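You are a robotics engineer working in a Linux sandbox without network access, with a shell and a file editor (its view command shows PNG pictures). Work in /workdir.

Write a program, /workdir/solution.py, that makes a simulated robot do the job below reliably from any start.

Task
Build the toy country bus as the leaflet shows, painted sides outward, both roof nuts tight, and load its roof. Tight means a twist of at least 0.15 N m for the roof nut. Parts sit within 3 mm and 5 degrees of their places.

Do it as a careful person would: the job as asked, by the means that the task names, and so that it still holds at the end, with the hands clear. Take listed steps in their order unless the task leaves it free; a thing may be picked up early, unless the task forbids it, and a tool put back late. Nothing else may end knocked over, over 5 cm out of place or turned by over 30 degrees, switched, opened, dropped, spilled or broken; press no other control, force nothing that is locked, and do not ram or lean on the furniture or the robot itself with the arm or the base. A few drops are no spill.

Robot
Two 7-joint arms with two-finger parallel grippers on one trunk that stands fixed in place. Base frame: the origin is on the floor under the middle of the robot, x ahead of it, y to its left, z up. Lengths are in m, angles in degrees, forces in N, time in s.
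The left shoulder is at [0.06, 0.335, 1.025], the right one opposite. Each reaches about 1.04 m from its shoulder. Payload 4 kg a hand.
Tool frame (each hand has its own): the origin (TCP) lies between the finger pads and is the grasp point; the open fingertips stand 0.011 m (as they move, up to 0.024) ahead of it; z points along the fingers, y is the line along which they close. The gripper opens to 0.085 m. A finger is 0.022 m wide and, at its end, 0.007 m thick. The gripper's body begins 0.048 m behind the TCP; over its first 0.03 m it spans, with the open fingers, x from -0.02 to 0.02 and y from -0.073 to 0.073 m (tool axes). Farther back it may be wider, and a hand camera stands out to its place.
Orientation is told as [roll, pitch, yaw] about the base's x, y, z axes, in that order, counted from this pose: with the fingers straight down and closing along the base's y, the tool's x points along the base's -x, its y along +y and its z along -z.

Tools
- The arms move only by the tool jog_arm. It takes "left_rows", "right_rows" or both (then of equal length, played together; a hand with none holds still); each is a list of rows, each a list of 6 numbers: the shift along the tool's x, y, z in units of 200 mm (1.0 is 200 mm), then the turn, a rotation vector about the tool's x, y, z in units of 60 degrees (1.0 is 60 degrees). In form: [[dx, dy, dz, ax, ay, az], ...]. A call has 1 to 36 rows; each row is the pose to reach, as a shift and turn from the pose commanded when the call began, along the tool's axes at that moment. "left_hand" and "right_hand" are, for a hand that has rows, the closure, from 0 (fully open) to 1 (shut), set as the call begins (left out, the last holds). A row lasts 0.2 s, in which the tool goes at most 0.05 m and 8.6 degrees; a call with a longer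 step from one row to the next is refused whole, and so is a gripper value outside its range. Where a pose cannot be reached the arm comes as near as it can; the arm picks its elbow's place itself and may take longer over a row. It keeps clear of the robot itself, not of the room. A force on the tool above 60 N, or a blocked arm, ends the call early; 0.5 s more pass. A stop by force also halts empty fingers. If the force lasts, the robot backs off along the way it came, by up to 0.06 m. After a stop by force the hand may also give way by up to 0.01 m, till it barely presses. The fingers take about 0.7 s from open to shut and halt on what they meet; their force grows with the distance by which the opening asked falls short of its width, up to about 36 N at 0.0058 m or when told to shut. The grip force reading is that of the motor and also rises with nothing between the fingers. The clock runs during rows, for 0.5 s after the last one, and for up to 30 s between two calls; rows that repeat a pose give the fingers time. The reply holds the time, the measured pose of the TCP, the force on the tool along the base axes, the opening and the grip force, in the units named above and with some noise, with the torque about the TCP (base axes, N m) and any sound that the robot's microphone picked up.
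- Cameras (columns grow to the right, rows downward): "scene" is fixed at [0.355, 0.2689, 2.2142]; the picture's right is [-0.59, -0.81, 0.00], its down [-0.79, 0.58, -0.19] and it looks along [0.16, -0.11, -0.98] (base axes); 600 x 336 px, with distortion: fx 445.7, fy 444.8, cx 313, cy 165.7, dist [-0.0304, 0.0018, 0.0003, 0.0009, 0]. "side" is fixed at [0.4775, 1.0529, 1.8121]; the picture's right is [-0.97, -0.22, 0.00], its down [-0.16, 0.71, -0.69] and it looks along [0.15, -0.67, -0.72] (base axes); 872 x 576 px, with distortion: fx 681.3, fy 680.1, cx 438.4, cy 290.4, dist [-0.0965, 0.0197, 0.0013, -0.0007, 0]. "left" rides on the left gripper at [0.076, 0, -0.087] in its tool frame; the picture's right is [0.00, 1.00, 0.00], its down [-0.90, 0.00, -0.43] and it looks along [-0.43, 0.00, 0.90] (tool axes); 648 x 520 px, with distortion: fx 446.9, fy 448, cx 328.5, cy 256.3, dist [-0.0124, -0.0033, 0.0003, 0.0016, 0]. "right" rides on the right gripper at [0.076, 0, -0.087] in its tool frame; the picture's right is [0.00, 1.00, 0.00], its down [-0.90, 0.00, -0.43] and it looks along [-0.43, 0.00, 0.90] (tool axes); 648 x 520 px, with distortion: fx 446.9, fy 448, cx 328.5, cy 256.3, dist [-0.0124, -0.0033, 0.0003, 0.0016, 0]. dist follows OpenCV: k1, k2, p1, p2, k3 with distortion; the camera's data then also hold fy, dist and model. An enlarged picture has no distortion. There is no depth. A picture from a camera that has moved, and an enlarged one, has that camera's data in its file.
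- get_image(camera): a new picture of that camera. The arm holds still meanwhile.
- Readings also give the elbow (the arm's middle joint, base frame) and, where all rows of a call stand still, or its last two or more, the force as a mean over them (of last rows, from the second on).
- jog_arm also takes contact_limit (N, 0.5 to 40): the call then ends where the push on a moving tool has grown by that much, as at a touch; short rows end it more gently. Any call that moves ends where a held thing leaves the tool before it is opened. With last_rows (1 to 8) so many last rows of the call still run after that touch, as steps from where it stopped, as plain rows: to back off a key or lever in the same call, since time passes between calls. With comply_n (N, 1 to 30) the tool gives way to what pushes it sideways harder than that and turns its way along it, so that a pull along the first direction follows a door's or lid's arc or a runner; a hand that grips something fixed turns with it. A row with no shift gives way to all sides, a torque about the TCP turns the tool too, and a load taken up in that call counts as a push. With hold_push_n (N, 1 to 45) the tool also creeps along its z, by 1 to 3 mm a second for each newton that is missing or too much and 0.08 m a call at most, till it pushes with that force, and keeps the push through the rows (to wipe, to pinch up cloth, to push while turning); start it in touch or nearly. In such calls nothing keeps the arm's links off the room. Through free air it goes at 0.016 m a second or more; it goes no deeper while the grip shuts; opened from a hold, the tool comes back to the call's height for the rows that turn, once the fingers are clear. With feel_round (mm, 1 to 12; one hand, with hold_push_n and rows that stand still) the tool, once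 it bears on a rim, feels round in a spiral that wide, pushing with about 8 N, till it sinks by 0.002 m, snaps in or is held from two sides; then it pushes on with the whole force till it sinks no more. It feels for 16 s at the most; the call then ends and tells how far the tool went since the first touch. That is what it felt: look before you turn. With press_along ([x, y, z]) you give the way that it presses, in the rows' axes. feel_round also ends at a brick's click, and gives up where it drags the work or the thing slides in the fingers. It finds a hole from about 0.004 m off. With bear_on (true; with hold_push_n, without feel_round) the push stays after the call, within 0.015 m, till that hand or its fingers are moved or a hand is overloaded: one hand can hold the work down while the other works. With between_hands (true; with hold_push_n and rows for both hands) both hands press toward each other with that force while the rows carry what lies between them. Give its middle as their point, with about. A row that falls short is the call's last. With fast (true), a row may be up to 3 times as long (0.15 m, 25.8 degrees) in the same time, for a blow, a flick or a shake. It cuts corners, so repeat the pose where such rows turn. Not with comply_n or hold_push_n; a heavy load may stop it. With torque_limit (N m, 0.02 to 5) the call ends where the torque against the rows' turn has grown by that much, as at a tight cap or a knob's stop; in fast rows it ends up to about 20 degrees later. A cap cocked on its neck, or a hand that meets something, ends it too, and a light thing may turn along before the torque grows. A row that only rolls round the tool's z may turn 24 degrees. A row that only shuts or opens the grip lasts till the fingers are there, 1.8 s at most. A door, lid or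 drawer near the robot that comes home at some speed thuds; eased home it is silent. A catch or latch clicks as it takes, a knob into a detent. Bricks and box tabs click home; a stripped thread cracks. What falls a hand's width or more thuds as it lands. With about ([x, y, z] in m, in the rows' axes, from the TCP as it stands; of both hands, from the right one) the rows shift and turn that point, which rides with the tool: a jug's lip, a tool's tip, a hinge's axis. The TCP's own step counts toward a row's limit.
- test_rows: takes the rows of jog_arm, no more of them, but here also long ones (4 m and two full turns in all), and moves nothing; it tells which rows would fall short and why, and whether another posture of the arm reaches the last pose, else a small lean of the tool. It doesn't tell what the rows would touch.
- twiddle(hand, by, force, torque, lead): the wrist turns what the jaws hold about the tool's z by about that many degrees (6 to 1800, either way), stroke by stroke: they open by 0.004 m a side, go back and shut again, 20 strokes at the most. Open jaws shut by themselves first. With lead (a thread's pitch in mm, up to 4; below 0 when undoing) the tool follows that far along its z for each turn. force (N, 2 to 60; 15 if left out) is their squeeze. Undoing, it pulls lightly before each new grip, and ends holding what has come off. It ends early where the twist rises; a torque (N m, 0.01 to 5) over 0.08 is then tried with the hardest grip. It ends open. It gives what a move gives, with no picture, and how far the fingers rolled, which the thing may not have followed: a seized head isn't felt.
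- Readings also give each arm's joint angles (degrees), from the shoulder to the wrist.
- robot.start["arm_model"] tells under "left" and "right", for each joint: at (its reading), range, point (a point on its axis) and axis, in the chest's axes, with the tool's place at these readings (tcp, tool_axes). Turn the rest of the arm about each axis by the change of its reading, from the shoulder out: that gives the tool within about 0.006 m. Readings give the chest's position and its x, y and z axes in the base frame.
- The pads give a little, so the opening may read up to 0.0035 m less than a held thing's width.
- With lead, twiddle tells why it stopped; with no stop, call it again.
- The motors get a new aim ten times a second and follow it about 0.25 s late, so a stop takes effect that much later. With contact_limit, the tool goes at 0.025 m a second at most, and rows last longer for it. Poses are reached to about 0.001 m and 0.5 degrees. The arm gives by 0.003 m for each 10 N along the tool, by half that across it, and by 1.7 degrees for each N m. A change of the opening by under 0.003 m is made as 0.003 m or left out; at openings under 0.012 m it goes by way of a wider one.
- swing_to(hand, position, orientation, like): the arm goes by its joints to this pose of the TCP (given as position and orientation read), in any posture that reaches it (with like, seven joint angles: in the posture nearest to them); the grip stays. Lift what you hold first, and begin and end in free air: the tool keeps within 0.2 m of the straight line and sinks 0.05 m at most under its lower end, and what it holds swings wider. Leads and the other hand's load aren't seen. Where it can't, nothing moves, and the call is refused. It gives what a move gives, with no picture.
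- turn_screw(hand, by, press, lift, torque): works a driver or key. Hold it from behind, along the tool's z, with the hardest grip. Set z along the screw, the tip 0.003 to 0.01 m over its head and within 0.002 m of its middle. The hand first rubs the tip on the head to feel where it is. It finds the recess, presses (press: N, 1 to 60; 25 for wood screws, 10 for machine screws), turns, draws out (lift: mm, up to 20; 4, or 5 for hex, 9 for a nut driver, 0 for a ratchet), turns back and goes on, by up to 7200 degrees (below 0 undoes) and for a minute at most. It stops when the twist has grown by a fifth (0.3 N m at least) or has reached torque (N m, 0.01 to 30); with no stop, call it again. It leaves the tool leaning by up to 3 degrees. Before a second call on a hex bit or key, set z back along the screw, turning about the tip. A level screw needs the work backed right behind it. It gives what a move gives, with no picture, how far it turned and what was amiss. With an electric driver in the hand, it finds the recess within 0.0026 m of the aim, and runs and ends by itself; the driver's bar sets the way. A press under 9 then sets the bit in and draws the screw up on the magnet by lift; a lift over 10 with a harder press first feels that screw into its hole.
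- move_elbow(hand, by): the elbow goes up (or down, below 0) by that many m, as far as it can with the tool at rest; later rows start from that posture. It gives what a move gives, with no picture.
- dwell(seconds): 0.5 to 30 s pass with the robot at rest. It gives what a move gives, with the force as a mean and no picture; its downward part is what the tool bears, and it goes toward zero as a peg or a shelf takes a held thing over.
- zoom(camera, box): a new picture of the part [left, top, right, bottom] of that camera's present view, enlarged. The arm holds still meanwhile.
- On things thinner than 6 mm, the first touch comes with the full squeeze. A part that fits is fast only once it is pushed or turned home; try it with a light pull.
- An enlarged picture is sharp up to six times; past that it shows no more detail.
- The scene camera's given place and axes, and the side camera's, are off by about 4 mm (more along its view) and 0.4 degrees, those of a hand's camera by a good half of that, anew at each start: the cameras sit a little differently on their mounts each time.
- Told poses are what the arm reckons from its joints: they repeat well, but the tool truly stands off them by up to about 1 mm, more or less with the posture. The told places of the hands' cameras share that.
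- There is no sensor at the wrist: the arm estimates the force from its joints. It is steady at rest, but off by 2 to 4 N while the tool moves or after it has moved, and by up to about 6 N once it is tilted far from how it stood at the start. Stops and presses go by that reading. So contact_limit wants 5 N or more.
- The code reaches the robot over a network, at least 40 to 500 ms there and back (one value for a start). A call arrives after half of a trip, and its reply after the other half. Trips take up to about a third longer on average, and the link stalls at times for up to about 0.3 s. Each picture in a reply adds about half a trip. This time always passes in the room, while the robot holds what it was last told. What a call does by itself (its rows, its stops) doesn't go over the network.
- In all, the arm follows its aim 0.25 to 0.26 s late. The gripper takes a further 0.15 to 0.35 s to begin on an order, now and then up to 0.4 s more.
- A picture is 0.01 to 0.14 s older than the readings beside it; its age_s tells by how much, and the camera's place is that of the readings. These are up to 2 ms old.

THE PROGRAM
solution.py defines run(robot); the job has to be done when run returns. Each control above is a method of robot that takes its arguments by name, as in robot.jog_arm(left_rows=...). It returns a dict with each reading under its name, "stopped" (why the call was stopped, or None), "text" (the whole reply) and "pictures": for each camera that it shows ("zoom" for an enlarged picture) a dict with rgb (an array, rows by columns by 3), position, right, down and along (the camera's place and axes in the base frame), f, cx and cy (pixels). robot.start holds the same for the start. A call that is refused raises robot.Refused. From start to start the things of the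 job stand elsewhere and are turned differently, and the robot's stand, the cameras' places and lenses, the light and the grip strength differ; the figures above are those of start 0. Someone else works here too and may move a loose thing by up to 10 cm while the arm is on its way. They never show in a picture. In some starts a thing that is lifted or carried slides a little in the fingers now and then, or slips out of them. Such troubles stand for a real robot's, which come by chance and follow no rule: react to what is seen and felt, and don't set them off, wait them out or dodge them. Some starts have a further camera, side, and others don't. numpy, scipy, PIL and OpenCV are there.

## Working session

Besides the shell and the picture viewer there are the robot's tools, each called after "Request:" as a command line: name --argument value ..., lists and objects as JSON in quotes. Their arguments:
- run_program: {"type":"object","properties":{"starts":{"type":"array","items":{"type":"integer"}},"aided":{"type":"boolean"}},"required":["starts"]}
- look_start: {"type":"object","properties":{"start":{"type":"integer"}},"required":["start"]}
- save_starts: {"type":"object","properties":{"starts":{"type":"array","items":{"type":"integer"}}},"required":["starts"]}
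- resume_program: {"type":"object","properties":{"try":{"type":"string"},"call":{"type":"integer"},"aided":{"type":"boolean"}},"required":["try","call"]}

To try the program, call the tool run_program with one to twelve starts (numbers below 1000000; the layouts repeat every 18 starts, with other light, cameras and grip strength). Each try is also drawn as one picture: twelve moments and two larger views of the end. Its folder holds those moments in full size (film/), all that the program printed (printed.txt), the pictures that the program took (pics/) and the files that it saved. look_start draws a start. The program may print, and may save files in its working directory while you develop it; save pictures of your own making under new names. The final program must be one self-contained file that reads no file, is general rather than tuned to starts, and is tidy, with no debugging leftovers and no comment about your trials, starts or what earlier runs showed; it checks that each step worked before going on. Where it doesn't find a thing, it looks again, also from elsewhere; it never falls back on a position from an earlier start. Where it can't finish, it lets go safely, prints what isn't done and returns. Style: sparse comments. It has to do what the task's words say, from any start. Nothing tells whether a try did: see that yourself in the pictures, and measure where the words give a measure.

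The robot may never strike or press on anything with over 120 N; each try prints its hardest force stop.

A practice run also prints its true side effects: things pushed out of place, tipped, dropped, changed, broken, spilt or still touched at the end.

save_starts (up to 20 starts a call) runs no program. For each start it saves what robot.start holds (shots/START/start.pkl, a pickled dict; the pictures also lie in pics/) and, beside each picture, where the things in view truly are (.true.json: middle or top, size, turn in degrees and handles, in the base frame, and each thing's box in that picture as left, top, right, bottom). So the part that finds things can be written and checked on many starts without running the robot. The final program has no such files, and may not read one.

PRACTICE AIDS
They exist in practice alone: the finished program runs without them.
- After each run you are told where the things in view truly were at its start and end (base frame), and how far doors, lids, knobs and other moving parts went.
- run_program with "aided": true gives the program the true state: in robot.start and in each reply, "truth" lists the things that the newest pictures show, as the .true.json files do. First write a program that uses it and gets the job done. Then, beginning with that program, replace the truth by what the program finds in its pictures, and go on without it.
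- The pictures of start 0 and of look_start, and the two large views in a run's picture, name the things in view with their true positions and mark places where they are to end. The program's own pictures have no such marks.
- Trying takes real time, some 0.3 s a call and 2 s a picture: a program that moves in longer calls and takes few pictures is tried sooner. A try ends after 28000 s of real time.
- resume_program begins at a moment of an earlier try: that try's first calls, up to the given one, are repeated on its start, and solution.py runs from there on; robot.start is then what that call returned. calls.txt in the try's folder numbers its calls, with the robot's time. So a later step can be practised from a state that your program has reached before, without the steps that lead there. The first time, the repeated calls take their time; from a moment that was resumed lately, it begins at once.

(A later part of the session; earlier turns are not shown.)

```bash
cd /workdir; cat src/p5_find.py
```

```text
# ---------------------------------------------------------------- finding things by colour and outline

# Hue, saturation and log brightness, in a picture balanced so that the table top reads TABLE_TONE,
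# then the spreads of saturation, hue (as a distance in the colour plane) and brightness.
TABLE_TONE = np.array([0.84, 0.93, 1.0])
PAINTS = dict(
    table=(210, 0.16, -0.05, 0.05, 0.025, 0.3), shadow=(203, 0.13, -0.8, 0.04, 0.025, 0.35),
    red=(2, 0.6, 0.05, 0.13, 0.06, 0.5), orange=(25, 0.53, 0.15, 0.12, 0.06, 0.4),
    yellow=(45, 0.44, 0.1, 0.13, 0.05, 0.45), brass=(41, 0.45, -0.2, 0.11, 0.05, 0.55),
    wood=(31, 0.33, 0.25, 0.07, 0.04, 0.3), peg=(28, 0.43, -0.35, 0.1, 0.05, 0.55),
    tan=(44, 0.28, -0.05, 0.09, 0.05, 0.5), brown=(13, 0.39, -0.55, 0.1, 0.05, 0.55),
    green=(137, 0.37, -0.3, 0.12, 0.07, 0.55), teal=(186, 0.52, -0.25, 0.13, 0.05, 0.55),
    blue=(223, 0.55, -0.15, 0.11, 0.05, 0.6), purple=(270, 0.41, -0.35, 0.12, 0.06, 0.55),
    cream=(190, 0.035, 0.45, 0.05, 0.03, 0.3), paper=(25, 0.08, 0.35, 0.07, 0.04, 0.3),
    grey=(210, 0.06, 0.35, 0.045, 0.025, 0.3), black=(0, 0.02, -1.7, 0.18, 0.15, 0.5))


def silhouette(view, shape, T, grow=0):
    mask = np.zeros(view.rgb.shape[:2], np.uint8)
    for solid in shape.body:
        pixels = np.clip(view.project(apply(T, solid.points)), -4000, 4000)
        cv2.fillConvexPoly(mask, cv2.convexHull(np.rint(pixels).astype(np.int32)), 1)
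    return cv2.dilate(mask, np.ones((2 * grow + 1,) * 2, np.uint8)) > 0


def render(view, placed):
    """For each pixel, the distance to the nearest of the placed shapes and its paint there."""
    rays = unit(np.insert(np.indices(view.size).T, 2, 1, -1) @ (view.pose[:3, :3] @ inv(view.K)).T)
    depth, paints = np.full(rays.shape[:2], np.inf), np.full(rays.shape[:2], '', '<U9')
    for shape, T in placed:
        for solid in shape.solids:
            pixels = np.clip(view.project(apply(T, solid.points)), 0, view.size).astype(int)
            window = tuple(map(slice, pixels.min(0)[::-1], pixels.max(0)[::-1] + 1))
            normals = solid.planes[:, :3] @ T[:3, :3].T
            rate = rays[window] @ normals.T + 1e-12
            reach = (normals @ (T[:3, 3] - view.eye) - solid.planes[:, 3]) / rate
            enter, leave = np.where(rate < 0, reach, 0).max(-1), np.where(rate > 0, reach, np.inf).min(-1)
            hit = enter < np.minimum(leave, depth[window])
            depth[window][hit], paints[window][hit] = enter[hit], solid.paint or 'paper'
    return depth, paints


def table_grid(table, step, inset=10 * MM):
    """Places on the table top, in rows from its near edge."""
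    x, y, _ = SHAPES['table'].points.max(0) - inset
    return apply(table, np.stack(np.meshgrid(np.arange(-x, x, step), np.arange(-y, y, step), 0, indexing='ij'), -1)[:, :, 0])


def on_table(table, points, inset=0.0):
    return (np.abs(apply(inv(table), points)[..., :2]) < SHAPES['table'].points.max(0)[:2] - inset).all(-1)


class Colours:
    """How much each pixel of a view speaks for a paint rather than for the table or anything else."""

    def __init__(self, view, table):
        self.view = view
        self.open = np.ones(view.rgb.shape[:2], bool)
        for shape, T in view.blockers:
            self.open &= ~silhouette(view, shape, T, 3)
        self.ground = silhouette(view, SHAPES['table'], table)
        rgb = cv2.GaussianBlur(view.rgb.astype(np.float32), (0, 0), 0.8) + 4
        index, usable = self.index(table_grid(table, 8 * MM)[:50].reshape(-1, 3))
        tones = np.log(rgb.reshape(-1, 3)[index[usable]])
        tones = np.c_[tones - tones.mean(1, keepdims=True), tones.mean(1) / 8]
        mode = max(tones[::20], key=lambda tone: (np.linalg.norm(tones - tone, axis=1) < 0.03).sum())
        mode = tones[np.linalg.norm(tones - mode, axis=1) < 0.04].mean(0)
        rgb *= TABLE_TONE / np.exp(mode[:3] + 8 * mode[3])
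        value = rgb.max(2)
        self.chroma = (rgb @ np.exp(2j * np.pi * np.arange(3) / 3) / value).astype(np.complex64)
        self.value = np.log(value)
        self.plain = np.abs(self.chroma - TABLE_TONE @ np.exp(2j * np.pi * np.arange(3) / 3)) < 0.12
        self.depth = np.full(value.size, np.inf)
        self.rest = np.logaddexp(np.logaddexp(self.density('table') - 0.7, self.density('shadow') - 3), -2.0)
        self.maps = {}

    def density(self, paint, slack=1.0):
        hue, saturation, value = PAINTS[paint][:3]
        widths = slack * np.array(PAINTS[paint][3:])
        off = self.chroma * np.exp(-1j * np.radians(hue)) - saturation
        far = sum((d / w) ** 2 for d, w in zip((off.real, off.imag, self.value - value), widths))
        return -0.5 * far - np.log(15.7 * np.prod(widths))

    def expect(self, placed):
        """Takes known things as the background, so that what lies on them still shows."""
        depth, paints = render(self.view, placed)
        self.depth = depth.ravel()
        self.ground |= np.isfinite(depth)
        for paint in set(np.unique(paints)) - {''}:
            region = cv2.dilate((paints == paint).astype(np.uint8), np.ones((5, 5), np.uint8)) > 0
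            if paint in PAINTS and paint != 'paper':
                density = np.where(region, self.density(paint, 1.3) + 1, -np.inf)
                self.rest, self.plain = np.logaddexp(self.rest, density), self.plain | (density > -1)
            else:
                self.open &= ~region

    def evidence(self, paint):
        if paint not in self.maps:
            if paint.startswith('not '):
                odds = np.minimum(-self.evidence(paint[4:]), -np.tanh(np.log(np.exp(self.rest.ravel()) - 0.13) / 2))
            else:
                odds = np.tanh((self.density(paint) - self.rest).ravel() / 2)
            self.maps[paint] = odds.astype(np.float32)
        return self.maps[paint]

    def index(self, points):
        """Each point's pixel, and whether that shows anything not yet accounted for."""
        pixels = np.rint(self.view.project(points)).astype(int)
        inside = ((pixels >= 0) & (pixels < self.view.size)).all(-1)
        index = np.where(inside, pixels[..., 1] * self.view.size[0] + pixels[..., 0], 0)
        ahead = ((points - self.view.eye) ** 2).sum(-1) < (self.depth[index] + 3 * MM) ** 2
        return index, inside & ahead & self.open.ravel()[index]


def colour_score(sights, shape, rotation, places, count=None, only=None):
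    """How well the paints agree with the views, for a shape turned so and put at each of the places.

    Returns the summed evidence and its mean."""
    points, normals, paints = shape.skin
    total, weight = np.zeros(len(places)), np.zeros(len(places))
    for sight in sights:
        eye = (sight.view.eye - places.mean(0)) @ rotation
        facing = (unit(eye - points) * normals).sum(1)
        keep = np.flatnonzero((facing > 0.1) & (paints == (only or paints)))
        stride = max(1, len(keep) // count) if count else 1
        keep = keep[::stride] if count else keep[~hidden(shape.body, points[keep], eye, -0.1 * MM)]
        index, usable = sight.index(places[:, None] + points[keep] @ rotation.T)
        share = usable * facing[keep] * stride / np.linalg.norm(eye) / (paints == (only or paints)).sum()
        for paint in set(paints[keep]):
            columns = paints[keep] == paint
            total += (sight.evidence(paint)[index[:, columns]] * share[:, columns]).sum(1)
        weight += share.sum(1)
    return total, total / (weight + 0.2)


def apron_score(sights, shape, T):
    """How far the thing's surroundings look like bare table."""
    total, weight = 0.0, 40.0
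    for sight in sights:
        ring = silhouette(sight.view, shape, T, 6) & ~silhouette(sight.view, shape, T, 2) & sight.open & sight.ground
        total, weight = total + sight.plain[ring].sum() * 2 - ring.sum(), weight + ring.sum()
    return total / weight


def mark_score(sights, shape, T):
    """How much better the shape's mark shows as it stands than turned half round."""
    ahead, behind = [colour_score(sights, shape, U[:3, :3], U[None, :3, 3], only=shape.mark)[1][0]
                     for U in (T, T @ turn('z', 180))]
    return ahead - behind


def suspects(sights, shape, rest, table, count):
    """The places on the table where the shape's chief paint shows most."""
    points, _, paints = shape.skin
    paint = max(sorted(set(paints)), key=list(paints).count)
    step = 4 * MM
    grid, heat = table_grid(table, step), 0
    for height in np.percentile(apply(rest, points[paints == paint])[:, 2], (35, 70, 97)):
        grid[..., 2] = height
        total, weight = 0, 0.5
        for sight in sights:
            index, usable = sight.index(grid)
            usable &= sight.ground.ravel()[index]
            total, weight = total + usable * (sight.evidence(paint)[index] + 1) / 2, weight + usable
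        heat = heat + (total / weight) ** 2
    width = 0.3 * shape.radius / step
    heat = cv2.GaussianBlur(heat, (0, 0), width) - 0.8 * cv2.GaussianBlur(heat, (0, 0), 3 * width)
    for _ in range(count):
        best = np.unravel_index(heat.argmax(), heat.shape)
        if heat[best] < 0.01:
            return
        yield grid[best] * (1, 1, 0)
        heat[np.linalg.norm(grid - grid[best], axis=2) < 0.8 * shape.radius] = 0


def sweep(sights, shape, T, step, yaws):
    """For each turn of the pose about its middle, the level shift at which the colours agree best."""
    offsets = np.array(list(itertools.product(np.arange(-5, 6) * step, np.arange(-5, 6) * step, [0])))
    middle = frame(apply(T, shape.middle))
    tries = []
    for yaw in yaws:
        U = middle @ turn('z', yaw) @ inv(middle) @ T
        sums, means = colour_score(sights, shape, U[:3, :3], offsets + U[:3, 3], 70)
        tries.append((sums.max(), means[sums.argmax()], frame(offsets[sums.argmax()]) @ U))
    return sorted(tries, key=lambda t: -t[0])


def rate(sights, shape, T, quality):
    """The merit of a pose, from the quality of its edges, its colours and its surroundings."""
    return quality + colour_score(sights, shape, T[:3, :3], T[None, :3, 3])[1][0] + 0.5 * apron_score(sights, shape, T)


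def judge(sights, shape, T, others):
    """Fits a guessed pose on the table to the edges, and rates it."""
    views, step = [s.view for s in sights], max(3 * MM, shape.radius / 15)
    doubt = np.r_[step, step, 1 * MM, np.radians([0.2, 0.2, 4])]
    T = fit(shape, T, views, doubt, others).pose
    T, quality, _ = fit(shape, T, views, doubt / 3, others)
    return rate(sights, shape, T, quality), T


def search(sights, shape, rest, table, others, yaws):
    """The likely poses of a shape that lies on the table as rest has it, best first, with their merit."""
    rest = frame(table[2, 3] * UP - apply(rest, shape.middle) * (1, 1, 0) - apply(rest, shape.points)[:, 2].min() * UP) @ rest
    step = max(2 * MM, shape.radius / 15)
    guesses = []
    for place in suspects(sights, shape, rest, table, 6):
        near = [s for s in sights if s.index(apply(frame(place) @ rest, shape.points))[1].any()]
        tries = sweep(near, shape, frame(place) @ rest, step, yaws)
        flipped = [t for t in tries if gap(t[2], tries[0][2])[1] > 135]
        for _, score, T in tries[:1] + flipped[:1]:
            for share in (1, 0.5) if score > -0.2 else ():
                _, score, T = sweep(near, shape, T, share * step, np.arange(-2, 3) * 3 * share)[0]
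            if on_table(table, apply(T, shape.middle)):
                guesses.append((score, T, near))
    guesses = sorted(guesses, key=lambda g: -g[0])[:6]
    return sorted((judge(near, shape, T, others) for score, T, near in guesses if score > 0), key=lambda f: -f[0])


def blobs(sights, shape, relief, table):
    """The places, on the table or on top of things, where the shape's paints show in several views."""
    paints, step = list(shape.skin[2]), 5 * MM
    grid = table_grid(table, step, 0)[:, :, None] + np.arange(0.5, 40)[:, None] * step * UP
    low = relief.lift(grid[..., None, :]) > -40 * MM
    for paint in (p for p in sorted(set(paints)) if paints.count(p) > 0.15 * len(paints)):
        total, weight = 0, 0.7
        for sight in sights:
            index, usable = sight.index(grid[low])
            total, weight = total + usable * (sight.evidence(paint)[index] + 1) / 2, weight + usable
        heat = np.zeros(low.shape, np.float32)
        heat[low] = (total / weight) ** 3
        heat = gaussian_filter(heat, np.array([1, 1, 0.3]) * 0.25 * shape.radius / step)
        floor = 0.2 * heat.max()
        for _ in range(3):
            best = np.unravel_index(heat.argmax(), heat.shape)
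            if heat[best] > floor:
                yield grid[best]
            heat[np.linalg.norm(grid - grid[best], axis=-1) < 0.8 * shape.radius] = 0


def evolve(sights, shape, place, level):
    """Poses near a place in which the shape's colours agree with the views, bred from all its rests."""
    chance = np.random.default_rng(0)
    points, normals, paints = (column[::8] for column in shape.skin)
    points, corners = points - shape.middle, shape.points[ConvexHull(shape.points).vertices] - shape.middle
    turns = np.array([(turn('z', yaw) @ rest)[:3, :3] for rest in shape.rests for yaw in range(0, 360, 20)])
    middles = np.tile(place, (len(turns), 1))
    for scale in 0.72 ** np.arange(10):
        brood = 2400 // len(turns)
        steps = chance.normal(size=(len(turns), brood, 6)) * scale * np.repeat([3 * MM + 0.12 * shape.radius, 0.3], 3)
        steps[..., 3:5] *= chance.choice([0, 1], steps.shape[:2] + (1,))
        steps[:, 0] = 0
        R = Rotation.from_rotvec(steps[..., 3:].reshape(-1, 3)).as_matrix() @ np.repeat(turns, brood, 0)
        t = (middles[:, None] + steps[..., :3]).reshape(-1, 3)
        t[:, 2] = np.maximum(t[:, 2], level - (R[:, 2] @ corners.T).min(1))
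        P, N, score = points @ R.swapaxes(1, 2) + t[:, None], normals @ R.swapaxes(1, 2), 0
        for sight in sights:
            index, usable = sight.index(P)
            share = np.maximum(N @ unit(sight.view.eye - place), 0) * usable
            score += sum((sight.evidence(p)[index[:, paints == p]] * share[:, paints == p]).sum(1) for p in set(paints))
        best = score.reshape(-1, brood).argmax(1) + np.arange(len(turns)) * brood
        best = best[np.argsort(-score[best])[:max(8, 2 * len(best) // 3)]]
        turns, middles = R[best], t[best]
    return [(s, frame(m, axes) @ frame(-shape.middle)) for s, m, axes in zip(score[best], middles, turns)]


def judge_freely(sights, shape, T, level, others):
    """Like judge, for a shape that may lie askew. One that nearly rests on the table is laid there."""
    views = [s.view for s in sights]
    for mm, degrees in ((3, 8), (1.5, 4)):
        T, quality, _ = fit(shape, T, views, spread(mm, degrees), others)
    T = shape.unrolled(T)
    flat = shape.laid(T, level)
    sink = apply(T, shape.points)[:, 2] - apply(flat, shape.points)[:, 2]
    if np.abs(sink).max() < 4 * MM:
        merit, flat = judge(sights, shape, flat, others)
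        return merit + 0.1, shape.laid(flat, level)
    height = apply(T, shape.points)[:, 2].min() - level
    return rate(sights, shape, T, quality) - (height < -3 * MM), T


def search_freely(sights, shape, places, level, others, last):
    """The best pose of a shape that may lie any way up near one of the places, with its merit.

    Where the pictures don't tell its ends apart, it is taken to point as it last did."""
    guesses = sorted((guess for place in places for guess in evolve(sights, shape, place, level)), key=lambda g: -g[0])
    distinct = []
    for score, T in guesses:
        if score > 0.6 * guesses[0][0] and all(np.abs(np.abs(T[:3, :3].T @ U[:3, :3]) - np.eye(3)).max() > 0.25
                                               or gap(T, U)[0] > 2.2 * shape.radius for U in distinct):
            distinct.append(T)
    lengths, middle = np.ptp(shape.points, axis=0) ** 4, frame(shape.middle)
    best = (0, None)
    for T in distinct[:5]:
        T = judge_freely(sights, shape, T, level, others)[1]
        for flip in (np.eye(4), *(turn(axis, 180) for axis in 'xyz')):
            merit, U = judge_freely(sights, shape, T @ middle @ flip @ inv(middle), level, others)
            merit += 0.1 * np.average(np.diag(U[:3, :3].T @ last[:3, :3]), weights=lengths) * (not shape.is_round)
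            best = max(best, (merit, U), key=lambda found: found[0])
    return best
```

```bash
cd /workdir; cat src/p6_plan.py src/p7_bench.py
```

```text
# ---------------------------------------------------------------- room for the hand, and ways to grasp

MARGINS = np.array([1, 2, 3, 5, 8, 12]) * MM
Plan = collections.namedtuple('Plan', 'merit arm start goal grasp width opening')


class Relief:
    """The height of all that stands on the table, in 1 mm cells, widened by each of the margins."""

    def __init__(self, placed, table):
        self.corner = table[:2, 3] - (0.45, 0.65)
        height = np.full((900, 1300), table[2, 3], np.float32)
        for shape, T in placed:
            for solid in shape.body:
                cells = self.cells(apply(T, solid.points))
                (i, j), (k, m) = cells.min(0), cells.max(0) + 1
                places = np.stack(np.mgrid[i:k, j:m], -1) * MM + self.corner
                normals = solid.planes[:, :3] @ T[:3, :3].T
                rate = np.where(np.abs(normals[:, 2]) < 1e-6, 1e-6, normals[:, 2])
                levels = (normals @ T[:3, 3] - solid.planes[:, 3] - places @ normals[:, :2].T) / rate
                top, bottom = levels[..., rate > 0].min(-1), levels[..., rate < 0].max(-1)
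                height[i:k, j:m] = np.maximum(height[i:k, j:m], np.where(top >= bottom, top, 0))
        self.maps = []
        for margin, step in zip(MARGINS, np.diff(MARGINS, prepend=0)):
            size = 2 * round(step / MM) + 1
            height = cv2.dilate(height, cv2.getStructuringElement(cv2.MORPH_ELLIPSE, (size, size)))
            self.maps.append(height + np.float32(0.5 * MM + 0.4 * margin))

    def cells(self, points):
        return np.clip(np.rint((points[..., :2] - self.corner) / MM).astype(np.int32), 0, (899, 1299))

    def distances(self):
        bare = self.maps[0] < self.maps[0].min() + MM
        return cv2.distanceTransform(bare.astype(np.uint8), cv2.DIST_L2, 5) * MM

    def clearance(self, points):
        """The level distance from a cloud of points to the nearest thing."""
        cells = self.cells(points)
        return self.distances[cells[..., 0], cells[..., 1]].min(-1)

    def lift(self, points, grade=-1):
        """How far a cloud of points must rise to keep that margin; below zero it may sink."""
        cells = self.cells(points)
        return (self.maps[grade][cells[..., 0], cells[..., 1]] - points[..., 2]).max(-1)


@functools.lru_cache(None)
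def hand_cloud(millimetres):
    """Points on the fingers, and on the rest of the hand, in the tool frame."""
    solids = gripper(millimetres).body
    return (np.vstack([solid.sample(4 * MM) for solid in solids[:4]]),
            np.vstack([solid.sample((9 if solid.radius < 0.1 else 20) * MM) for solid in solids[4:]]))


def hand_lift(relief, opening, axes, places, grade):
    """How far the hand, turned so and put at each of the places, must rise to keep a margin."""
    fingers, rest = hand_cloud(round(min(opening, WIDE) / MM))
    return np.maximum(relief.lift(places[:, None] + fingers @ axes.T, grade),
                      relief.lift(places[:, None] + rest @ axes.T, min(grade + 2, len(MARGINS) - 1)))


@functools.lru_cache(None)
def faces(shape):
    """Pairs of opposite faces that the pads can take: axis, middle, width, and a 1 mm map of them.

    The map reads 1 where both pads bear, and far below zero where something stands in their way."""
    spans = {(axis, *np.round([solid.points[:, axis].min(), solid.points[:, axis].max()], 4))
             for solid in shape.body if solid.radius > min(15 * MM, 0.9 * shape.radius) for axis in range(3)}
    spans |= {(axis, -high, high) for axis, low, high in spans if (axis, -high, -low) in spans}
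    found = []
    for axis, low, high in sorted(spans):
        if 5.5 * MM < high - low < 76 * MM:
            plane = np.delete(np.arange(3), axis)
            corner, end = shape.points.min(0)[plane] - 1.5 * MM, shape.points.max(0)[plane] + 2 * MM
            grid = np.stack(np.meshgrid(*map(np.arange, corner, end, (MM, MM)), indexing='ij'), -1)
            inside = [shape.holds(np.insert(grid, axis, level, -1))
                      for level in (low + 0.6 * MM, high - 0.6 * MM, low - 0.8 * MM, high + 0.8 * MM)]
            bearing = (inside[0] & inside[1]) - 1000.0 * (inside[2] | inside[3])
            if (bearing > 0).sum() > 50:
                found.append((axis, (low + high) / 2, high - low, corner, bearing))
    return found


def holds(shape, up, leans, is_round):
    """Ways to hold a shape whose up is given: width, tool axes, TCP places and their merits, in its frame."""
    for axis, middle, width, corner, bearing in faces(shape):
        closing = np.eye(3)[axis]
        if abs(closing @ up) > 0.2 or (is_round and axis == 0 and abs(up[2]) > 0.9):
            continue
        plane = np.delete(np.arange(3), axis)
        rise = unit(up - closing * (closing @ up))
        side = np.cross(closing, rise)
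        patch = np.insert(corner + np.argwhere(bearing > 0) * MM, axis, middle, 1)
        top, tip = (patch @ rise).max(), fingertip(width)
        centre = np.clip(shape.middle @ side, (patch @ side).min(), (patch @ side).max())
        u, v = np.meshgrid(centre + np.arange(-25, 26, 2.5) * MM, top + np.arange(-10 * MM, tip, MM), indexing='ij')
        places = closing * middle + u.reshape(-1, 1) * side + v.reshape(-1, 1) * rise
        s, t = np.mgrid[-10:11:2, 1:37:2].reshape(2, -1) * MM
        for lean in np.radians(leans):
            ahead = side * np.sin(lean) - rise * np.cos(lean)
            across = np.cross(closing, ahead)
            pad = places[:, None] + s[:, None] * across + (tip - t)[:, None] * ahead
            cells = np.clip(np.rint((pad[..., plane] - corner) / MM).astype(int), 0, np.array(bearing.shape) - 1)
            touch = bearing[cells[..., 0], cells[..., 1]]
            area = 4 * np.where(touch > 0, t < 30 * MM, touch).sum(1)
            good = (area > 45) & ((touch > 0) @ t > 3.3 * MM * (touch > 0).sum(1))
            if good.any():
                share = np.maximum(touch[good], 0) / np.maximum(touch[good], 0).sum(1, keepdims=True)
                arm = np.einsum('ij,ijk->ik', share, pad[good]) - shape.middle
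                merit = (4 * np.sqrt(np.minimum(area[good], 300) / 300) - 0.08 * np.abs(arm @ side) / MM
                         - 0.01 * np.abs(arm @ rise) / MM - 0.1 * np.maximum(share @ t / MM - 16, 0) - 1.5 * lean ** 2)
                if is_round:
                    aside = np.abs((places[good] - shape.middle) @ across) / MM
                    merit -= 0.3 * np.maximum(aside - 4, 0) if lean else 100 * (aside > 1)
                for sign in (1, -1):
                    yield width, np.c_[sign * across, sign * closing, ahead], places[good], merit


def room(relief, T, axes, places, openings):
    """For each TCP place on a part at T, the number of margins that the hand keeps there."""
    places = apply(T, places)
    _, first, column = np.unique(relief.cells(places) @ (1300, 1), return_index=True, return_inverse=True)
    kept = np.zeros(len(places), int)
    for grade, opening in enumerate(openings):
        floor = places[first, 2] + hand_lift(relief, opening, T[:3, :3] @ axes, places[first], grade)
        kept += (kept == grade) & (places[:, 2] >= floor[column])
        if kept.max() <= grade:
            break
    return kept


def best_plan(arms, shape, starts, goals, before, after, leans=range(-50, 51, 5)):
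    """The best way to take a part from one of its start poses to one of the goals, or None.

    Starts and goals are (pose, cost) pairs. before and after are the reliefs at the two ends."""
    worth = np.array([-np.inf, -3.0, -1.2, -0.5, 0.0])
    best = None
    for width, axes, places, merit in holds(shape, starts[0][0][2, :3], leans, len(starts) > 2):
        if best and merit.max() < best.merit:
            continue
        openings = [width + 2 * margin + 2 * MM for margin in MARGINS[:4] if width + 2 * margin <= WIDE]
        ends = [(starts, before, openings), (goals, after, [width + 4.5 * MM] * 4)]
        sample, rooms = frame(places[merit.argmax()], axes), {}
        for arm in arms:
            total, picks = merit, []
            for end, (poses, relief, widths) in enumerate(ends):
                values = np.full((len(poses), len(places)), -np.inf)
                for k, (T, cost) in enumerate(poses):
                    tool = T @ sample
                    slack = arm.ease(tool) if tool[2, 2] < -0.6 and abs(tool[2, 1]) < 0.2 else -1
                    if slack > -15 * MM:
                        if (end, k) not in rooms:
                            rooms[end, k] = room(relief, T, axes, places, widths)
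                        low_view = max(66 * MM - tool[2, :3] @ CAMERA[:3, 3], 0) / (20 * MM)
                        sight_line = np.linspace(apply(T, (0, 0, 15 * MM)), (tool @ CAMERA)[:3, 3], 30)
                        blind = end and relief.lift(sight_line, 0) > 0
                        values[k] = worth[rooms[end, k]] - cost - low_view - blind + min(slack - 25 * MM, 0) / (25 * MM)
                total, picks = total + values.max(0), picks + [values.argmax(0)]
                if total.max() < (best.merit if best else -20):
                    break
            else:
                for n in np.argsort(-total)[:12]:
                    grasp, start, goal = frame(places[n], axes), starts[picks[0][n]][0], goals[picks[1][n]][0]
                    if total[n] > (best.merit if best else -20) and min(arm.ease(start @ grasp), arm.ease(goal @ grasp)) > 0:
                        best = Plan(total[n], arm, start, goal, grasp, width, min(WIDE, openings[rooms[0, picks[0][n]][n] - 1]))
    return best


# ---------------------------------------------------------------- the table and what is known to be on it

TABLE = frame((0.87, 0.08, 0.74))
SEARCH_ORDER = ['chassis', 'roof', 'leaflet', 'tailboard', 'windscreen', 'bonnet', *(f'{paint} seat' for paint in SEAT_X),
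                'board', 'board', 'crest', 'ladder', 'grille', 'sack', 'oranges', 'suitcase', 'nut', 'nut', 'wheel', 'churn']
SURE, FOUND = 0.68, 1.45
SAG = 9 * MM


class Thing:
    def __init__(self, kind):
        self.kind, self.shape = kind, SHAPES[kind]
        self.pose, self.base = None, None


class Bench:
    """Keeps track of the things and moves the arms among them."""

    def __init__(self, robot):
        self.robot = robot
        self.arms = [Arm(robot, hand) for hand in HANDS]
        self.table = TABLE
        self.things = [Thing(kind) for kind in SEARCH_ORDER]
        self.chassis, self.roof = self.things[:2]
        self.active, self.assemblies = None, {}

    def family(self, thing):
        """The thing and all that is fitted on it."""
        return [thing] + [rider for part in self.things if part.base is thing for rider in self.family(part)]

    def put(self, thing, T):
        """Gives the thing a new pose; all that is joined to it goes along."""
        shift = T @ inv(thing.pose)
        for member in self.family(self.chassis if thing.base else thing):
            member.pose = shift @ member.pose

    def placed(self, without=()):
        return [(t.shape, t.pose) for t in self.things if t.pose is not None and t not in without]

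    def relief(self, without=()):
        return Relief(self.placed([*without, *(arm.held for arm in self.arms)]), self.table)

    def assembly(self, members):
        """One shape for things that are fitted together, in the frame of the first."""
        key = tuple(members)
        if len(key) == 1:
            return key[0].shape
        if key not in self.assemblies:
            back = inv(key[0].pose)
            self.assemblies[key] = Shape([solid.moved(back @ t.pose) for t in key for solid in t.shape.solids], 3.0)
        return self.assemblies[key]

    # ------------------------------------------------------------ moving

    def headroom(self, arm, relief, T, opening=None, grade=-1, sag=0.0):
        """How far the hand, with what it holds, must rise from the pose to stand clear."""
        lift = max(hand_lift(relief, width, T[:3, :3], T[None, :3, 3], grade % len(MARGINS))[0]
                   for width in {arm.width, opening or arm.width})
        return max(lift, relief.lift(apply(T @ arm.grip, arm.held.shape.cloud), grade) + sag) if arm.held else lift

    def move(self, arm, goal, opening=None, **options):
        """A straight move in free air."""
        stopped = arm.glide(goal, opening, **options)
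        if stopped and stopped != 'out of reach':
            raise Trouble(f'the {arm.hand} arm was stopped: {stopped}')
        if arm.held and arm.width < arm.span - 5 * MM:
            raise Trouble(f'the {arm.held.kind} left the hand')
        arm.settle()

    def travel(self, arm, goal, opening=None):
        """Up, across and down to the goal, which the hand must be able to reach from above."""
        if self.active not in (None, arm):
            self.park(self.active)
        self.active = arm
        relief, start = self.relief(), arm.tool
        way = [arm.within(T) for T in [start] + arm.line(arm.aim, goal, 12 * MM)]
        height = max(T[2, 3] + self.headroom(arm, relief, T, opening, sag=SAG) for T in way)
        if height > start[2, 3] + MM:
            self.move(arm, raised(arm.aim @ arm.bias, height - start[2, 3]))
        self.move(arm, raised(goal, max(0, height - goal[2, 3])), opening)
        if height > goal[2, 3] + 0.2 * MM:
            self.move(arm, goal, step=30 * MM)

    def park(self, arm):
        self.active = None
        self.travel(arm, tool_pose((0.42, 0.55 * arm.side, 1.03), 180, (0, -15)))
        self.active = None

    # ------------------------------------------------------------ looking

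    def view_from(self, eye, target, arms=None):
        """A view by whichever open hand gets there most easily."""
        poses = {arm: arm.viewpoint(eye, target) for arm in arms or self.arms}
        arm = max(poses, key=lambda a: min(a.slack(poses[a]), 30 * MM) + 5 * MM * (a is self.active))
        goal = arm.within(poses[arm])
        self.travel(arm, raised(goal, max(0, self.headroom(arm, self.relief(), goal, WIDE))), WIDE)
        return arm, arm.picture()

    def overview(self, shift=0.0):
        """Views of the whole table from above and from its near side."""
        x, level = self.table[0, 3] - 0.16 + shift, self.table[2, 3]
        views = []
        for arm, rows in zip(self.arms, ((0.1, 0.3, 0.5), (0.0, -0.17, -0.34))):
            stations = [((0.43, rows[0] + 0.1 * arm.side, level + 0.36), (x + 0.07, rows[0], level))]
            stations += [((x, y + shift, level + 0.41), (x, y + shift, level)) for y in rows]
            pictures = [self.view_from(eye, target, [arm])[1] for eye, target in stations]
            arm.calibrate(pictures)
            views += [arm.view(picture) for picture in pictures]
        return views

    def sights(self, views, without=()):
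        sights = [Colours(view, self.table) for view in views]
        for sight, (shape, T) in itertools.product(sights, self.placed(without)):
            sight.open &= ~silhouette(sight.view, shape, T, 1)
        return sights

    def survey(self):
        """Finds the table and everything on it."""
        views = []
        for shift in (0.0, -0.05):
            views += self.overview(shift)
            self.table = fit(SHAPES['table'], TABLE, views, np.r_[10 * MM, 10 * MM, 0.1 * MM, np.radians([0.01, 0.01, 1])]).pose
            self.park(self.active)
            sights = self.sights(views + [View(self.robot.get_image(camera='scene')['pictures']['scene'])])
            for thing in (t for t in self.things if t.pose is None):
                leaflet = thing.kind == 'leaflet'
                yaws = range(-135, -44, 5) if leaflet else [0] if thing.shape.is_round else range(0, 360, 10)
                found = search(sights if leaflet else sights[:-1], thing.shape, np.eye(4), self.table, self.placed(), yaws)
                if found and found[0][0] > FOUND:
                    thing.pose = found[0][1]
                    for sight in sights:
                        sight.open &= ~silhouette(sight.view, thing.shape, thing.pose, 1)
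            if all(thing.pose is not None for thing in self.things):
                break
        for thing in (t for t in self.things if t.pose is not None):
            self.orient(thing, views)

    def orient(self, thing, views):
        """Tells a part's front from its back by its mark; one without a mark is turned like the bus."""
        if thing.shape.mark:
            score = mark_score(self.sights(views, [thing]), thing.shape, thing.pose)
            if abs(score) < 0.7:
                middle = apply(thing.pose, thing.shape.middle)
                across = thing.pose[:3, int(thing.kind == 'board')]
                looks = [self.view_from(middle + 0.24 * UP + side * 0.13 * across, middle) for side in (1, -1)]
                score += 2 * mark_score(self.sights([arm.view(picture) for arm, picture in looks], [thing]), thing.shape, thing.pose)
        elif thing.kind in ALIKE_BOTH_WAYS and self.chassis.pose is not None:
            score = thing.pose[:3, 0] @ self.chassis.pose[:3, 0]
        else:
            return
        if score < 0:
            thing.pose = thing.pose @ turn('z', 180)

    def refit(self, shape, T, view, near, far, without, axes=None):
        """A fit with the usual doubt, or with a wide one where that is clearly better."""
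        others = self.placed(without)
        close, wide = (fit(shape, T, [view], sigma, others, axes) for sigma in (near, far))
        gain = wide.extent * (wide.quality - 0.6) - close.extent * (close.quality - 0.6)
        if wide.quality > close.quality + 0.05 and gain > 0.06 * close.extent + 5:
            return fit(shape, wide.pose, [view], near, others, axes)[:2]
        return close[:2]

    def confirm(self, thing, view):
        """Corrects the pose of a thing, and of what is fitted on it. False if it isn't there."""
        members = self.family(thing)
        shape = self.assembly(members)
        near, far = (np.r_[mm * MM, mm * MM, 0.8 * MM, np.radians([0.15, 0.15]), min(mm * MM / shape.radius, np.radians(degrees))]
                     for mm, degrees in ((1.5, 1.5), (8, 8)))
        T, quality = self.refit(shape, thing.pose, view, near, far, members)
        if quality > SURE:
            self.put(thing, T)
        return quality > SURE

    def confirm_held(self, arm, view):
        """Corrects where the held part sits in the fingers. False if it isn't seen there."""
        thing = arm.held
        sag, closing = 2.0 if thing is self.roof else 0.3, view.tool[:3, 1]
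        level = unit(np.cross(closing, UP))
        near, far = (np.r_[along * MM, 0.3 * MM, down * MM, np.radians([sag, degrees, 0.3])]
                     for along, down, degrees in ((1, 1, 0.7), (3, 6, 5)))
        T, quality = self.refit(thing.shape, view.tool @ arm.grip, view, near, far, [thing],
                                np.c_[level, closing, np.cross(level, closing)])
        if quality > SURE:
            arm.grip = inv(view.tool) @ T
        thing.pose = view.tool @ arm.grip
        return quality > SURE

    def refind(self, thing):
        """Searches for a thing that isn't where it was: near that place first, then on the whole table."""
        members = self.family(thing)
        shape, views = self.assembly(members), []
        x, y, _ = apply(thing.pose, thing.shape.middle)
        level = self.table[2, 3]
        for everywhere in (False, True):
            if everywhere:
                views += self.overview()
            else:
                for dx, dy in ((-0.04, -0.09), (-0.04, 0.09), (-0.16, 0)):
                    arm, picture = self.view_from((min(x, 0.8) + dx, y + dy, level + 0.38), (x, y + dy / 2, level))
                    views.append(arm.view(picture))
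            sights = self.sights(views, members)
            found = search(sights, shape, np.eye(4), self.table, self.placed(members),
                           [0] if thing.shape.is_round else range(0, 360, 10))
            if found and found[0][0] > FOUND:
                self.put(thing, found[0][1])
                return self.orient(thing, views)
        raise Trouble(f'the {thing.kind} was not found')
```

```bash
cd /workdir; cat src/p8_job.py
```

```text
# ---------------------------------------------------------------- building the bus

PEG, STUD = 9 * MM, 16 * MM
TOUCH = 6
BERTH = (-0.255, -0.11, 0)
HANDLES = {'bonnet': 0.5, 'windscreen': 1.0, 'orange seat': 0.0, 'purple seat': 0.2}
DROPS = {'board': 11 * MM}
TORQUE, PITCH = 0.3, 1 * MM


def variants(thing, T, half=False):
    """The poses that come to the same as T."""
    return [T @ turn('z', angle) for angle in (range(0, 180 if half else 360, 30) if thing.shape.is_round else [0])]


def misfit(shape, T, goal):
    """How far the shape's foot stands above its place at the most, and how far beside it."""
    foot = 0.8 * shape.points[shape.points[:, 2] < shape.points[:, 2].min() + MM]
    off = apply(T, foot) - apply(goal, foot)
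    return off[:, 2].max(), np.linalg.norm(off[:, :2], axis=1).max()


class Builder(Bench):
    def plan(self, thing, goals, start=None, **limits):
        """The best way to carry a thing, from its own place or another, to one of the goals."""
        after = self.relief([thing])
        before = self.relief() if start is None else Relief(self.placed([thing]) + [(thing.shape, start)], self.table)
        starts = [(T, 0.0) for T in variants(thing, thing.pose if start is None else start, half=True)]
        return best_plan(self.arms, thing.shape, starts, goals, before, after, **limits)

    def take(self, thing, plan):
        """Looks at the thing from close by and grasps it."""
        arm, twirl = plan.arm, inv(thing.pose) @ plan.start
        look = plan.start @ plan.grasp @ frame((0, 0, -35 * MM))
        self.travel(arm, arm.within(raised(look, max(0, self.headroom(arm, self.relief(), look, plan.opening)))), plan.opening)
        if not self.confirm(thing.base or thing, arm.look()):
            self.refind(self.chassis if thing.base else thing)
            raise Trouble(f'the {thing.kind} was not where it had been')
        if misfit(thing.shape, thing.pose @ twirl, plan.start)[1] > 6 * MM:
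            raise Trouble(f'the {thing.kind} has moved')
        thing.pose = thing.pose @ twirl
        goal = thing.pose @ plan.grasp
        self.travel(arm, raised(goal, max(8 * MM, self.headroom(arm, self.relief(), goal, grade=4))))
        if arm.glide(goal, step=10 * MM, contact_limit=TOUCH) and arm.tool[2, 3] > goal[2, 3] + 3 * MM:
            raise Trouble(f'something is in the way of the {thing.kind}')
        slip = untwist(inv(arm.tool) @ goal) * (1, 0, 1, 0, 1, 0)
        if not -5 * MM < arm.jaws(0) - plan.width < 2 * MM:
            arm.jaws(plan.opening)
            raise Trouble(f'the fingers missed the {thing.kind}')
        arm.held, arm.grip, arm.span = thing, twist(slip) @ inv(plan.grasp), plan.width

    def let_go(self, arm):
        arm.held.pose, arm.held = arm.tool @ arm.grip, None
        arm.jaws(min(WIDE, arm.span + 5 * MM))

    def set_down(self, arm, goal):
        """Stands the held part on the table."""
        thing = arm.held
        self.travel(arm, raised(goal @ inv(arm.grip), 15 * MM))
        self.confirm_held(arm, arm.look())
        self.move(arm, raised(goal @ inv(arm.grip), 6 * MM))
        arm.glide(raised(goal @ inv(arm.grip), -6 * MM), step=3 * MM, contact_limit=TOUCH)
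        self.let_go(arm)
        thing.pose = upright(*thing.pose[:2, 3], goal[2, 3], yaw_of(thing.pose))

    def spots(self, thing, banned=()):
        """Free places on the table, the handiest first, each as upright poses with their costs."""
        relief = Relief(self.placed([thing]) + list(banned), self.table)
        grid = table_grid(self.table, 12 * MM)[:28].reshape(-1, 3)
        bearing = yaw_of(self.chassis.pose)
        turns = range(0, 360, 30) if thing.shape.is_round else (0, -45, 45, -90, 90, 135, -135, 180)
        poses = [turn('z', bearing + angle) for angle in turns]
        gaps = []
        for T in poses:
            points = grid[:, None] + apply(T, thing.shape.cloud[::4])
            gaps.append(relief.clearance(points) * on_table(self.table, points, 15 * MM).all(1))
        far = np.min([np.linalg.norm((grid - arm.shoulder)[:, :2], axis=1) for arm in self.arms], axis=0)
        edge = np.maximum(45 * MM + SHAPES['table'].points[:, 0].min() - apply(inv(self.table), grid)[:, 0], 0)
        score = (np.minimum(gaps[0], 45 * MM) - 0.5 * np.maximum(far - 0.63, 0) - edge
                 - 0.04 * np.linalg.norm(grid - thing.pose[:3, 3], axis=1)) - (gaps[0] < 15 * MM)
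        while score.max() > -0.2:
            k = score.argmax()
            yield [(frame(grid[k]) @ T, 0 if thing.shape.is_round else abs(angle) / 90)
                   for T, angle, room_left in zip(poses, turns, gaps) if room_left[k] >= 15 * MM]
            score[np.linalg.norm(grid - grid[k], axis=1) < 50 * MM] = -1

    def restand(self, thing, banned=(), suits=lambda T: True):
        """Carries a loose thing to a free place that suits."""
        for goals in itertools.islice(self.spots(thing, banned), 10):
            plan = self.plan(thing, goals)
            if plan and suits(plan.goal):
                self.take(thing, plan)
                return self.set_down(plan.arm, plan.goal)
        raise Trouble(f'no way was found to move the {thing.kind}')

    def line_up(self, arm, base, place, height):
        """Brings the held part to that height over its place, going by the pictures."""
        thing = arm.held
        for _ in range(4):
            view = arm.look()
            if not self.confirm_held(arm, view):
                raise Trouble(f'the {thing.kind} is not seen in the fingers')
            if thing is not self.roof and not self.confirm(base, view):
                raise Trouble('the bus is not seen under the hand')
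            goal = base.pose @ place
            above, beside = misfit(thing.shape, thing.pose, goal)
            if above < height + 4 * MM and beside < 0.7 * MM:
                return
            if above > height + 4 * MM or beside > 3 * MM:
                self.move(arm, raised(goal, max(height, (thing.pose - goal)[2, 3])) @ inv(arm.grip))
            if arm.glide(raised(goal, height) @ inv(arm.grip), step=10 * MM, contact_limit=TOUCH):
                self.move(arm, raised(arm.tool, 6 * MM))
            elif above < height + 4 * MM and beside < 2 * MM:
                return
            arm.settle()

    def hover(self, arm, goal, height):
        """Carries the held part over the goal, or a little aside where something tall is close."""
        relief = self.relief()
        poses = [goal @ frame((x * MM, 0, 0)) @ inv(arm.grip) for x in (0, 8, -8)]
        heights = [max(height, self.headroom(arm, relief, T, grade=3)) for T in poses]
        k = np.argmin(np.add(heights, (0, 30 * MM, 30 * MM)))
        self.travel(arm, arm.within(raised(poses[k], heights[k])))

    def insert(self, arm, base, place, drop):
        """Lowers the held part onto its pegs, trying round about them if it misses."""
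        thing = arm.held
        height = max((STUD if thing is self.roof else PEG) + 3 * MM, drop + MM)
        floor = (base.pose @ place @ inv(arm.grip))[2, 3] + drop
        self.hover(arm, base.pose @ place, height + 7 * MM)
        swivel = np.degrees(1.5 * MM / thing.shape.radius)
        for x, y, yaw in ((0, 0, 0), (0, 0, 0), (1.5, 0, 0), (-1.5, 0, 0), (0, 1.5, 0), (0, -1.5, 0), (0, 0, swivel), (0, 0, -swivel)):
            aim = place @ upright(x * MM, y * MM, 0, yaw)
            self.line_up(arm, base, aim, height)
            if self.slide_home(arm, base.pose @ aim, floor) if drop else self.lower_home(arm, base, aim):
                return
            self.move(arm, raised(arm.tool, max(height - (thing.pose - base.pose @ place)[2, 3], 4 * MM)))
        raise Trouble(f'the {thing.kind} did not go onto its pegs')

    def lower_home(self, arm, base, place):
        """The pegs need no push, and a push on an overhang would tip the bus."""
        arm.glide(raised(base.pose @ place, MM) @ inv(arm.grip), step=2 * MM, contact_limit=TOUCH)
        view = arm.look()
        seen = self.confirm_held(arm, view) and (arm.held is self.roof or self.confirm(base, view))
        return seen and misfit(arm.held.shape, arm.held.pose, base.pose @ place)[0] < 4.5 * MM

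    def slide_home(self, arm, goal, floor):
        """Where the fingers can't follow the part down, it slides onto its pegs between them."""
        low = goal @ inv(arm.grip)
        low[2, 3] = max(low[2, 3], floor)
        arm.glide(low, step=3 * MM, contact_limit=TOUCH)
        arm.jaws(arm.span + 2.5 * MM)
        top = apply(goal, arm.held.shape.points)[:, 2].max()
        over = raised(low, top + 3.5 * MM - apply(low, hand_cloud(12)[0])[:, 2].min())
        arm.glide(over)
        if arm.jaws(0) < arm.span - 5 * MM:
            arm.glide(raised(over, -9 * MM), step=3 * MM, contact_limit=15)
            arm.glide(over)
            arm.grip = inv(arm.tool) @ goal
            return True
        arm.jaws(arm.span + 2.5 * MM)
        arm.glide(raised(low, floor - low[2, 3]), step=3 * MM, contact_limit=TOUCH)
        arm.jaws(0)
        arm.held.pose = raised(goal, PEG - 2 * MM)
        arm.grip = inv(arm.tool) @ arm.held.pose
        return False

    def screw_on(self, arm, base, place):
        """Sets the held nut on its stud and turns it until it is down and tight."""
        nut = arm.held
        self.hover(arm, base.pose @ place, 18 * MM)
        self.line_up(arm, base, place, 11 * MM)
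        arm.glide(raised(base.pose @ place, 2 * MM) @ inv(arm.grip), step=3 * MM, contact_limit=TOUCH)
        arm.held, stops = None, 0
        for _ in range(9):
            stops = stops + 1 if arm.tighten(TORQUE, PITCH) else 0
            view = arm.look()
            self.confirm(base, view)
            seat = base.pose @ place
            guess = raised(seat, np.clip(arm.tool[2, 3] - fingertip(arm.span) - seat[2, 3] - 3 * MM, 0, 6 * MM))
            nut.pose, quality, _ = fit(nut.shape, guess, [view], np.r_[0.4 * MM, 0.4 * MM, 3 * MM, np.radians([0.1, 0.1, 15])],
                                       self.placed([nut]))
            height = (nut.pose - seat)[2, 3]
            if quality < SURE:
                raise Trouble('the nut is not on its stud')
            if stops == 2:
                break
            self.move(arm, tool_pose(seat[:3, 3] + (max(height, 0) + 3 * MM + fingertip(arm.span)) * UP, arm.attitude(arm.aim)[0]))
        if stops < 2 or height > 2 * MM:
            raise Trouble('the nut did not come down tight')

    def check(self, arm, thing, base, place):
        """Draws the hand back and sees whether the part sits in its place."""
        self.move(arm, raised(arm.tool, 30 * MM))
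        thing.pose = base.pose @ place
        view = arm.look()
        self.confirm(base, view)
        T, quality = self.refit(thing.shape, base.pose @ place, view, spread(0.8, 0.6), spread(4, 4), [thing])
        above, beside = misfit(thing.shape, T, base.pose @ place)
        if quality < SURE or max(above, beside) > 2.5 * MM:
            thing.pose = T
            raise Trouble(f'the {thing.kind} does not sit in its place')
        thing.pose, thing.base = base.pose @ place, base

    def goals(self, thing, T):
        return [(raised(U, DROPS.get(thing.kind, 0)), 0) for U in variants(thing, T)]

    def install(self, thing, base, place):
        """Takes a loose part to its place, by way of the table if no grasp serves both ends."""
        limits = dict(leans=[0]) if thing.kind == 'nut' else {}
        plan = self.plan(thing, self.goals(thing, base.pose @ place), **limits)
        if not plan:
            self.restand(thing, suits=lambda T: self.plan(thing, self.goals(thing, base.pose @ place), T, **limits))
            plan = self.plan(thing, self.goals(thing, base.pose @ place), **limits)
            if not plan:
                raise Trouble(f'no grasp takes the {thing.kind} to its place')
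        arm, drop = plan.arm, DROPS.get(thing.kind, 0)
        place = inv(base.pose) @ raised(plan.goal, -drop)
        if thing is self.roof:
            self.travel(arm, arm.within(raised(plan.goal @ plan.grasp, 20 * MM)), WIDE)
            self.confirm(base, arm.look())
        self.take(thing, plan)
        if thing.kind == 'nut':
            self.screw_on(arm, base, place)
        else:
            self.insert(arm, base, place, drop)
            self.let_go(arm)
        self.check(arm, thing, base, place)

    def drag(self, goal):
        """Slides the bus to the goal by a part that is fitted on it."""
        bus, shift = self.family(self.chassis), goal @ inv(self.chassis.pose)
        before, after = self.relief(), self.relief(bus)
        plans = {t: best_plan(self.arms, t.shape, [(t.pose, HANDLES[t.kind])], [(shift @ t.pose, 0)], before, after)
                 for t in bus if t.kind in HANDLES}
        handle = max((t for t in plans if plans[t]), key=lambda t: plans[t].merit, default=None)
        if not handle:
            raise Trouble('no grasp was found to move the bus')
        arm, relative = plans[handle].arm, inv(self.chassis.pose) @ handle.pose
        self.take(handle, plans[handle])
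        arm.held, tool = None, goal @ relative @ inv(arm.grip)
        arm.glide(raised(tool, arm.tool[2, 3] - tool[2, 3]), step=12 * MM)
        T = arm.tool @ arm.grip @ inv(relative)
        self.put(self.chassis, upright(*T[:2, 3], goal[2, 3], yaw_of(T)))
        arm.jaws(plans[handle].opening)
        self.move(arm, raised(arm.tool, 45 * MM))
        if not self.confirm(self.chassis, arm.look()):
            self.refind(self.chassis)

    def swept(self, goal):
        """The chassis's poses on its way to the goal."""
        T = self.chassis.pose
        return [upright(*(T + share * (goal - T))[:3, 3], yaw_of(T) + share * wrap(yaw_of(goal) - yaw_of(T)))
                for share in np.linspace(0, 1, 9)]

    def nudge(self):
        """Draws the bus as near to the shoulders as the loose things allow."""
        relief, T = self.relief(self.family(self.chassis)), self.chassis.pose
        outline = self.chassis.shape.cloud[::3]
        needed = min(38 * MM, relief.clearance(apply(T, outline)))

        def effort(U):
            places = apply(U, np.array([(-158, 0, 0), (SEAT_X['green'], 0, 0), (SEAT_X['teal'], 0, 0)]) * MM)
            reach = np.min([np.linalg.norm((places - arm.shoulder)[:, :2], axis=1) for arm in self.arms], axis=0)
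            return np.maximum(reach - 0.68, 0).sum() + 0.1 * gap(T, U)[0] + abs(wrap(yaw_of(U) + 90)) * 0.5 * MM

        poses = [frame((-dx * MM, dy * MM, 0)) @ T @ turn('z', angle)
                 for dx in range(0, 130, 8) for dy in range(-20, 110, 10) for angle in range(-12, 13, 3)]
        for goal in sorted(poses, key=effort):
            if effort(goal) > effort(T) - 25 * MM:
                return
            if (relief.clearance(apply(goal, outline)) >= needed
                    and min(relief.clearance(apply(U, outline)) for U in self.swept(goal)) > 8 * MM):
                return self.drag(goal)

    def berth_pose(self):
        """Where both hands reach the bus from straight above."""
        return upright(*apply(self.table, BERTH)[:2], self.chassis.pose[2, 3], yaw_of(self.table) - 90)

    def clear_lane(self, kinds):
        """Stands aside the things of these kinds that lie between the bus and its berth."""
        lane = [(self.chassis.shape, T) for T in self.swept(self.berth_pose())]
        relief = Relief(lane, self.table)
        loose = [t for t in self.things if t.kind in kinds and t.pose is not None and not t.base]
        for thing in sorted(loose, key=lambda t: t.pose[0, 3]):
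            if relief.clearance(apply(thing.pose, thing.shape.cloud)) < 12 * MM:
                self.persist(self.restand, thing, lane)

    def berth(self):
        self.clear_lane([kind for kind, _, _ in STEPS])
        self.drag(self.berth_pose())

    def recover(self):
        """After a failed step: stands down what is still held, or finds what was lost."""
        for arm in (a for a in self.arms if a.held):
            if arm.jaws(0) > arm.span - 5 * MM:
                self.set_down(arm, next(self.spots(arm.held))[0][0])
            else:
                lost, arm.held = arm.held, None
                lost.pose = arm.tool @ arm.grip
                self.refind(lost)

    def persist(self, step, *arguments):
        for attempt in range(5):
            try:
                return step(*arguments)
            except Trouble as trouble:
                print(f'Trying again: {trouble}.')
                self.recover()
        raise Trouble('a step failed again and again')

    def build(self):
        self.survey()
        for kind, base, (x, y, z, yaw) in STEPS:
            self.step(kind, self.chassis if base == 'chassis' else self.roof, upright(x * MM, y * MM, z * MM, yaw))

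    def step(self, kind, base, place):
        loose = [t for t in self.things if t.kind == kind and not t.base and t.pose is not None]
        if not loose:
            raise Trouble(f'the {kind} was not found')
        thing = loose[0]
        self.persist(self.install, thing, base, place)
        if kind == 'windscreen':
            self.clear_lane(['board'])
        if kind in ('bonnet', 'windscreen'):
            self.persist(self.nudge)
        if kind == 'teal seat':
            self.persist(self.berth)
```

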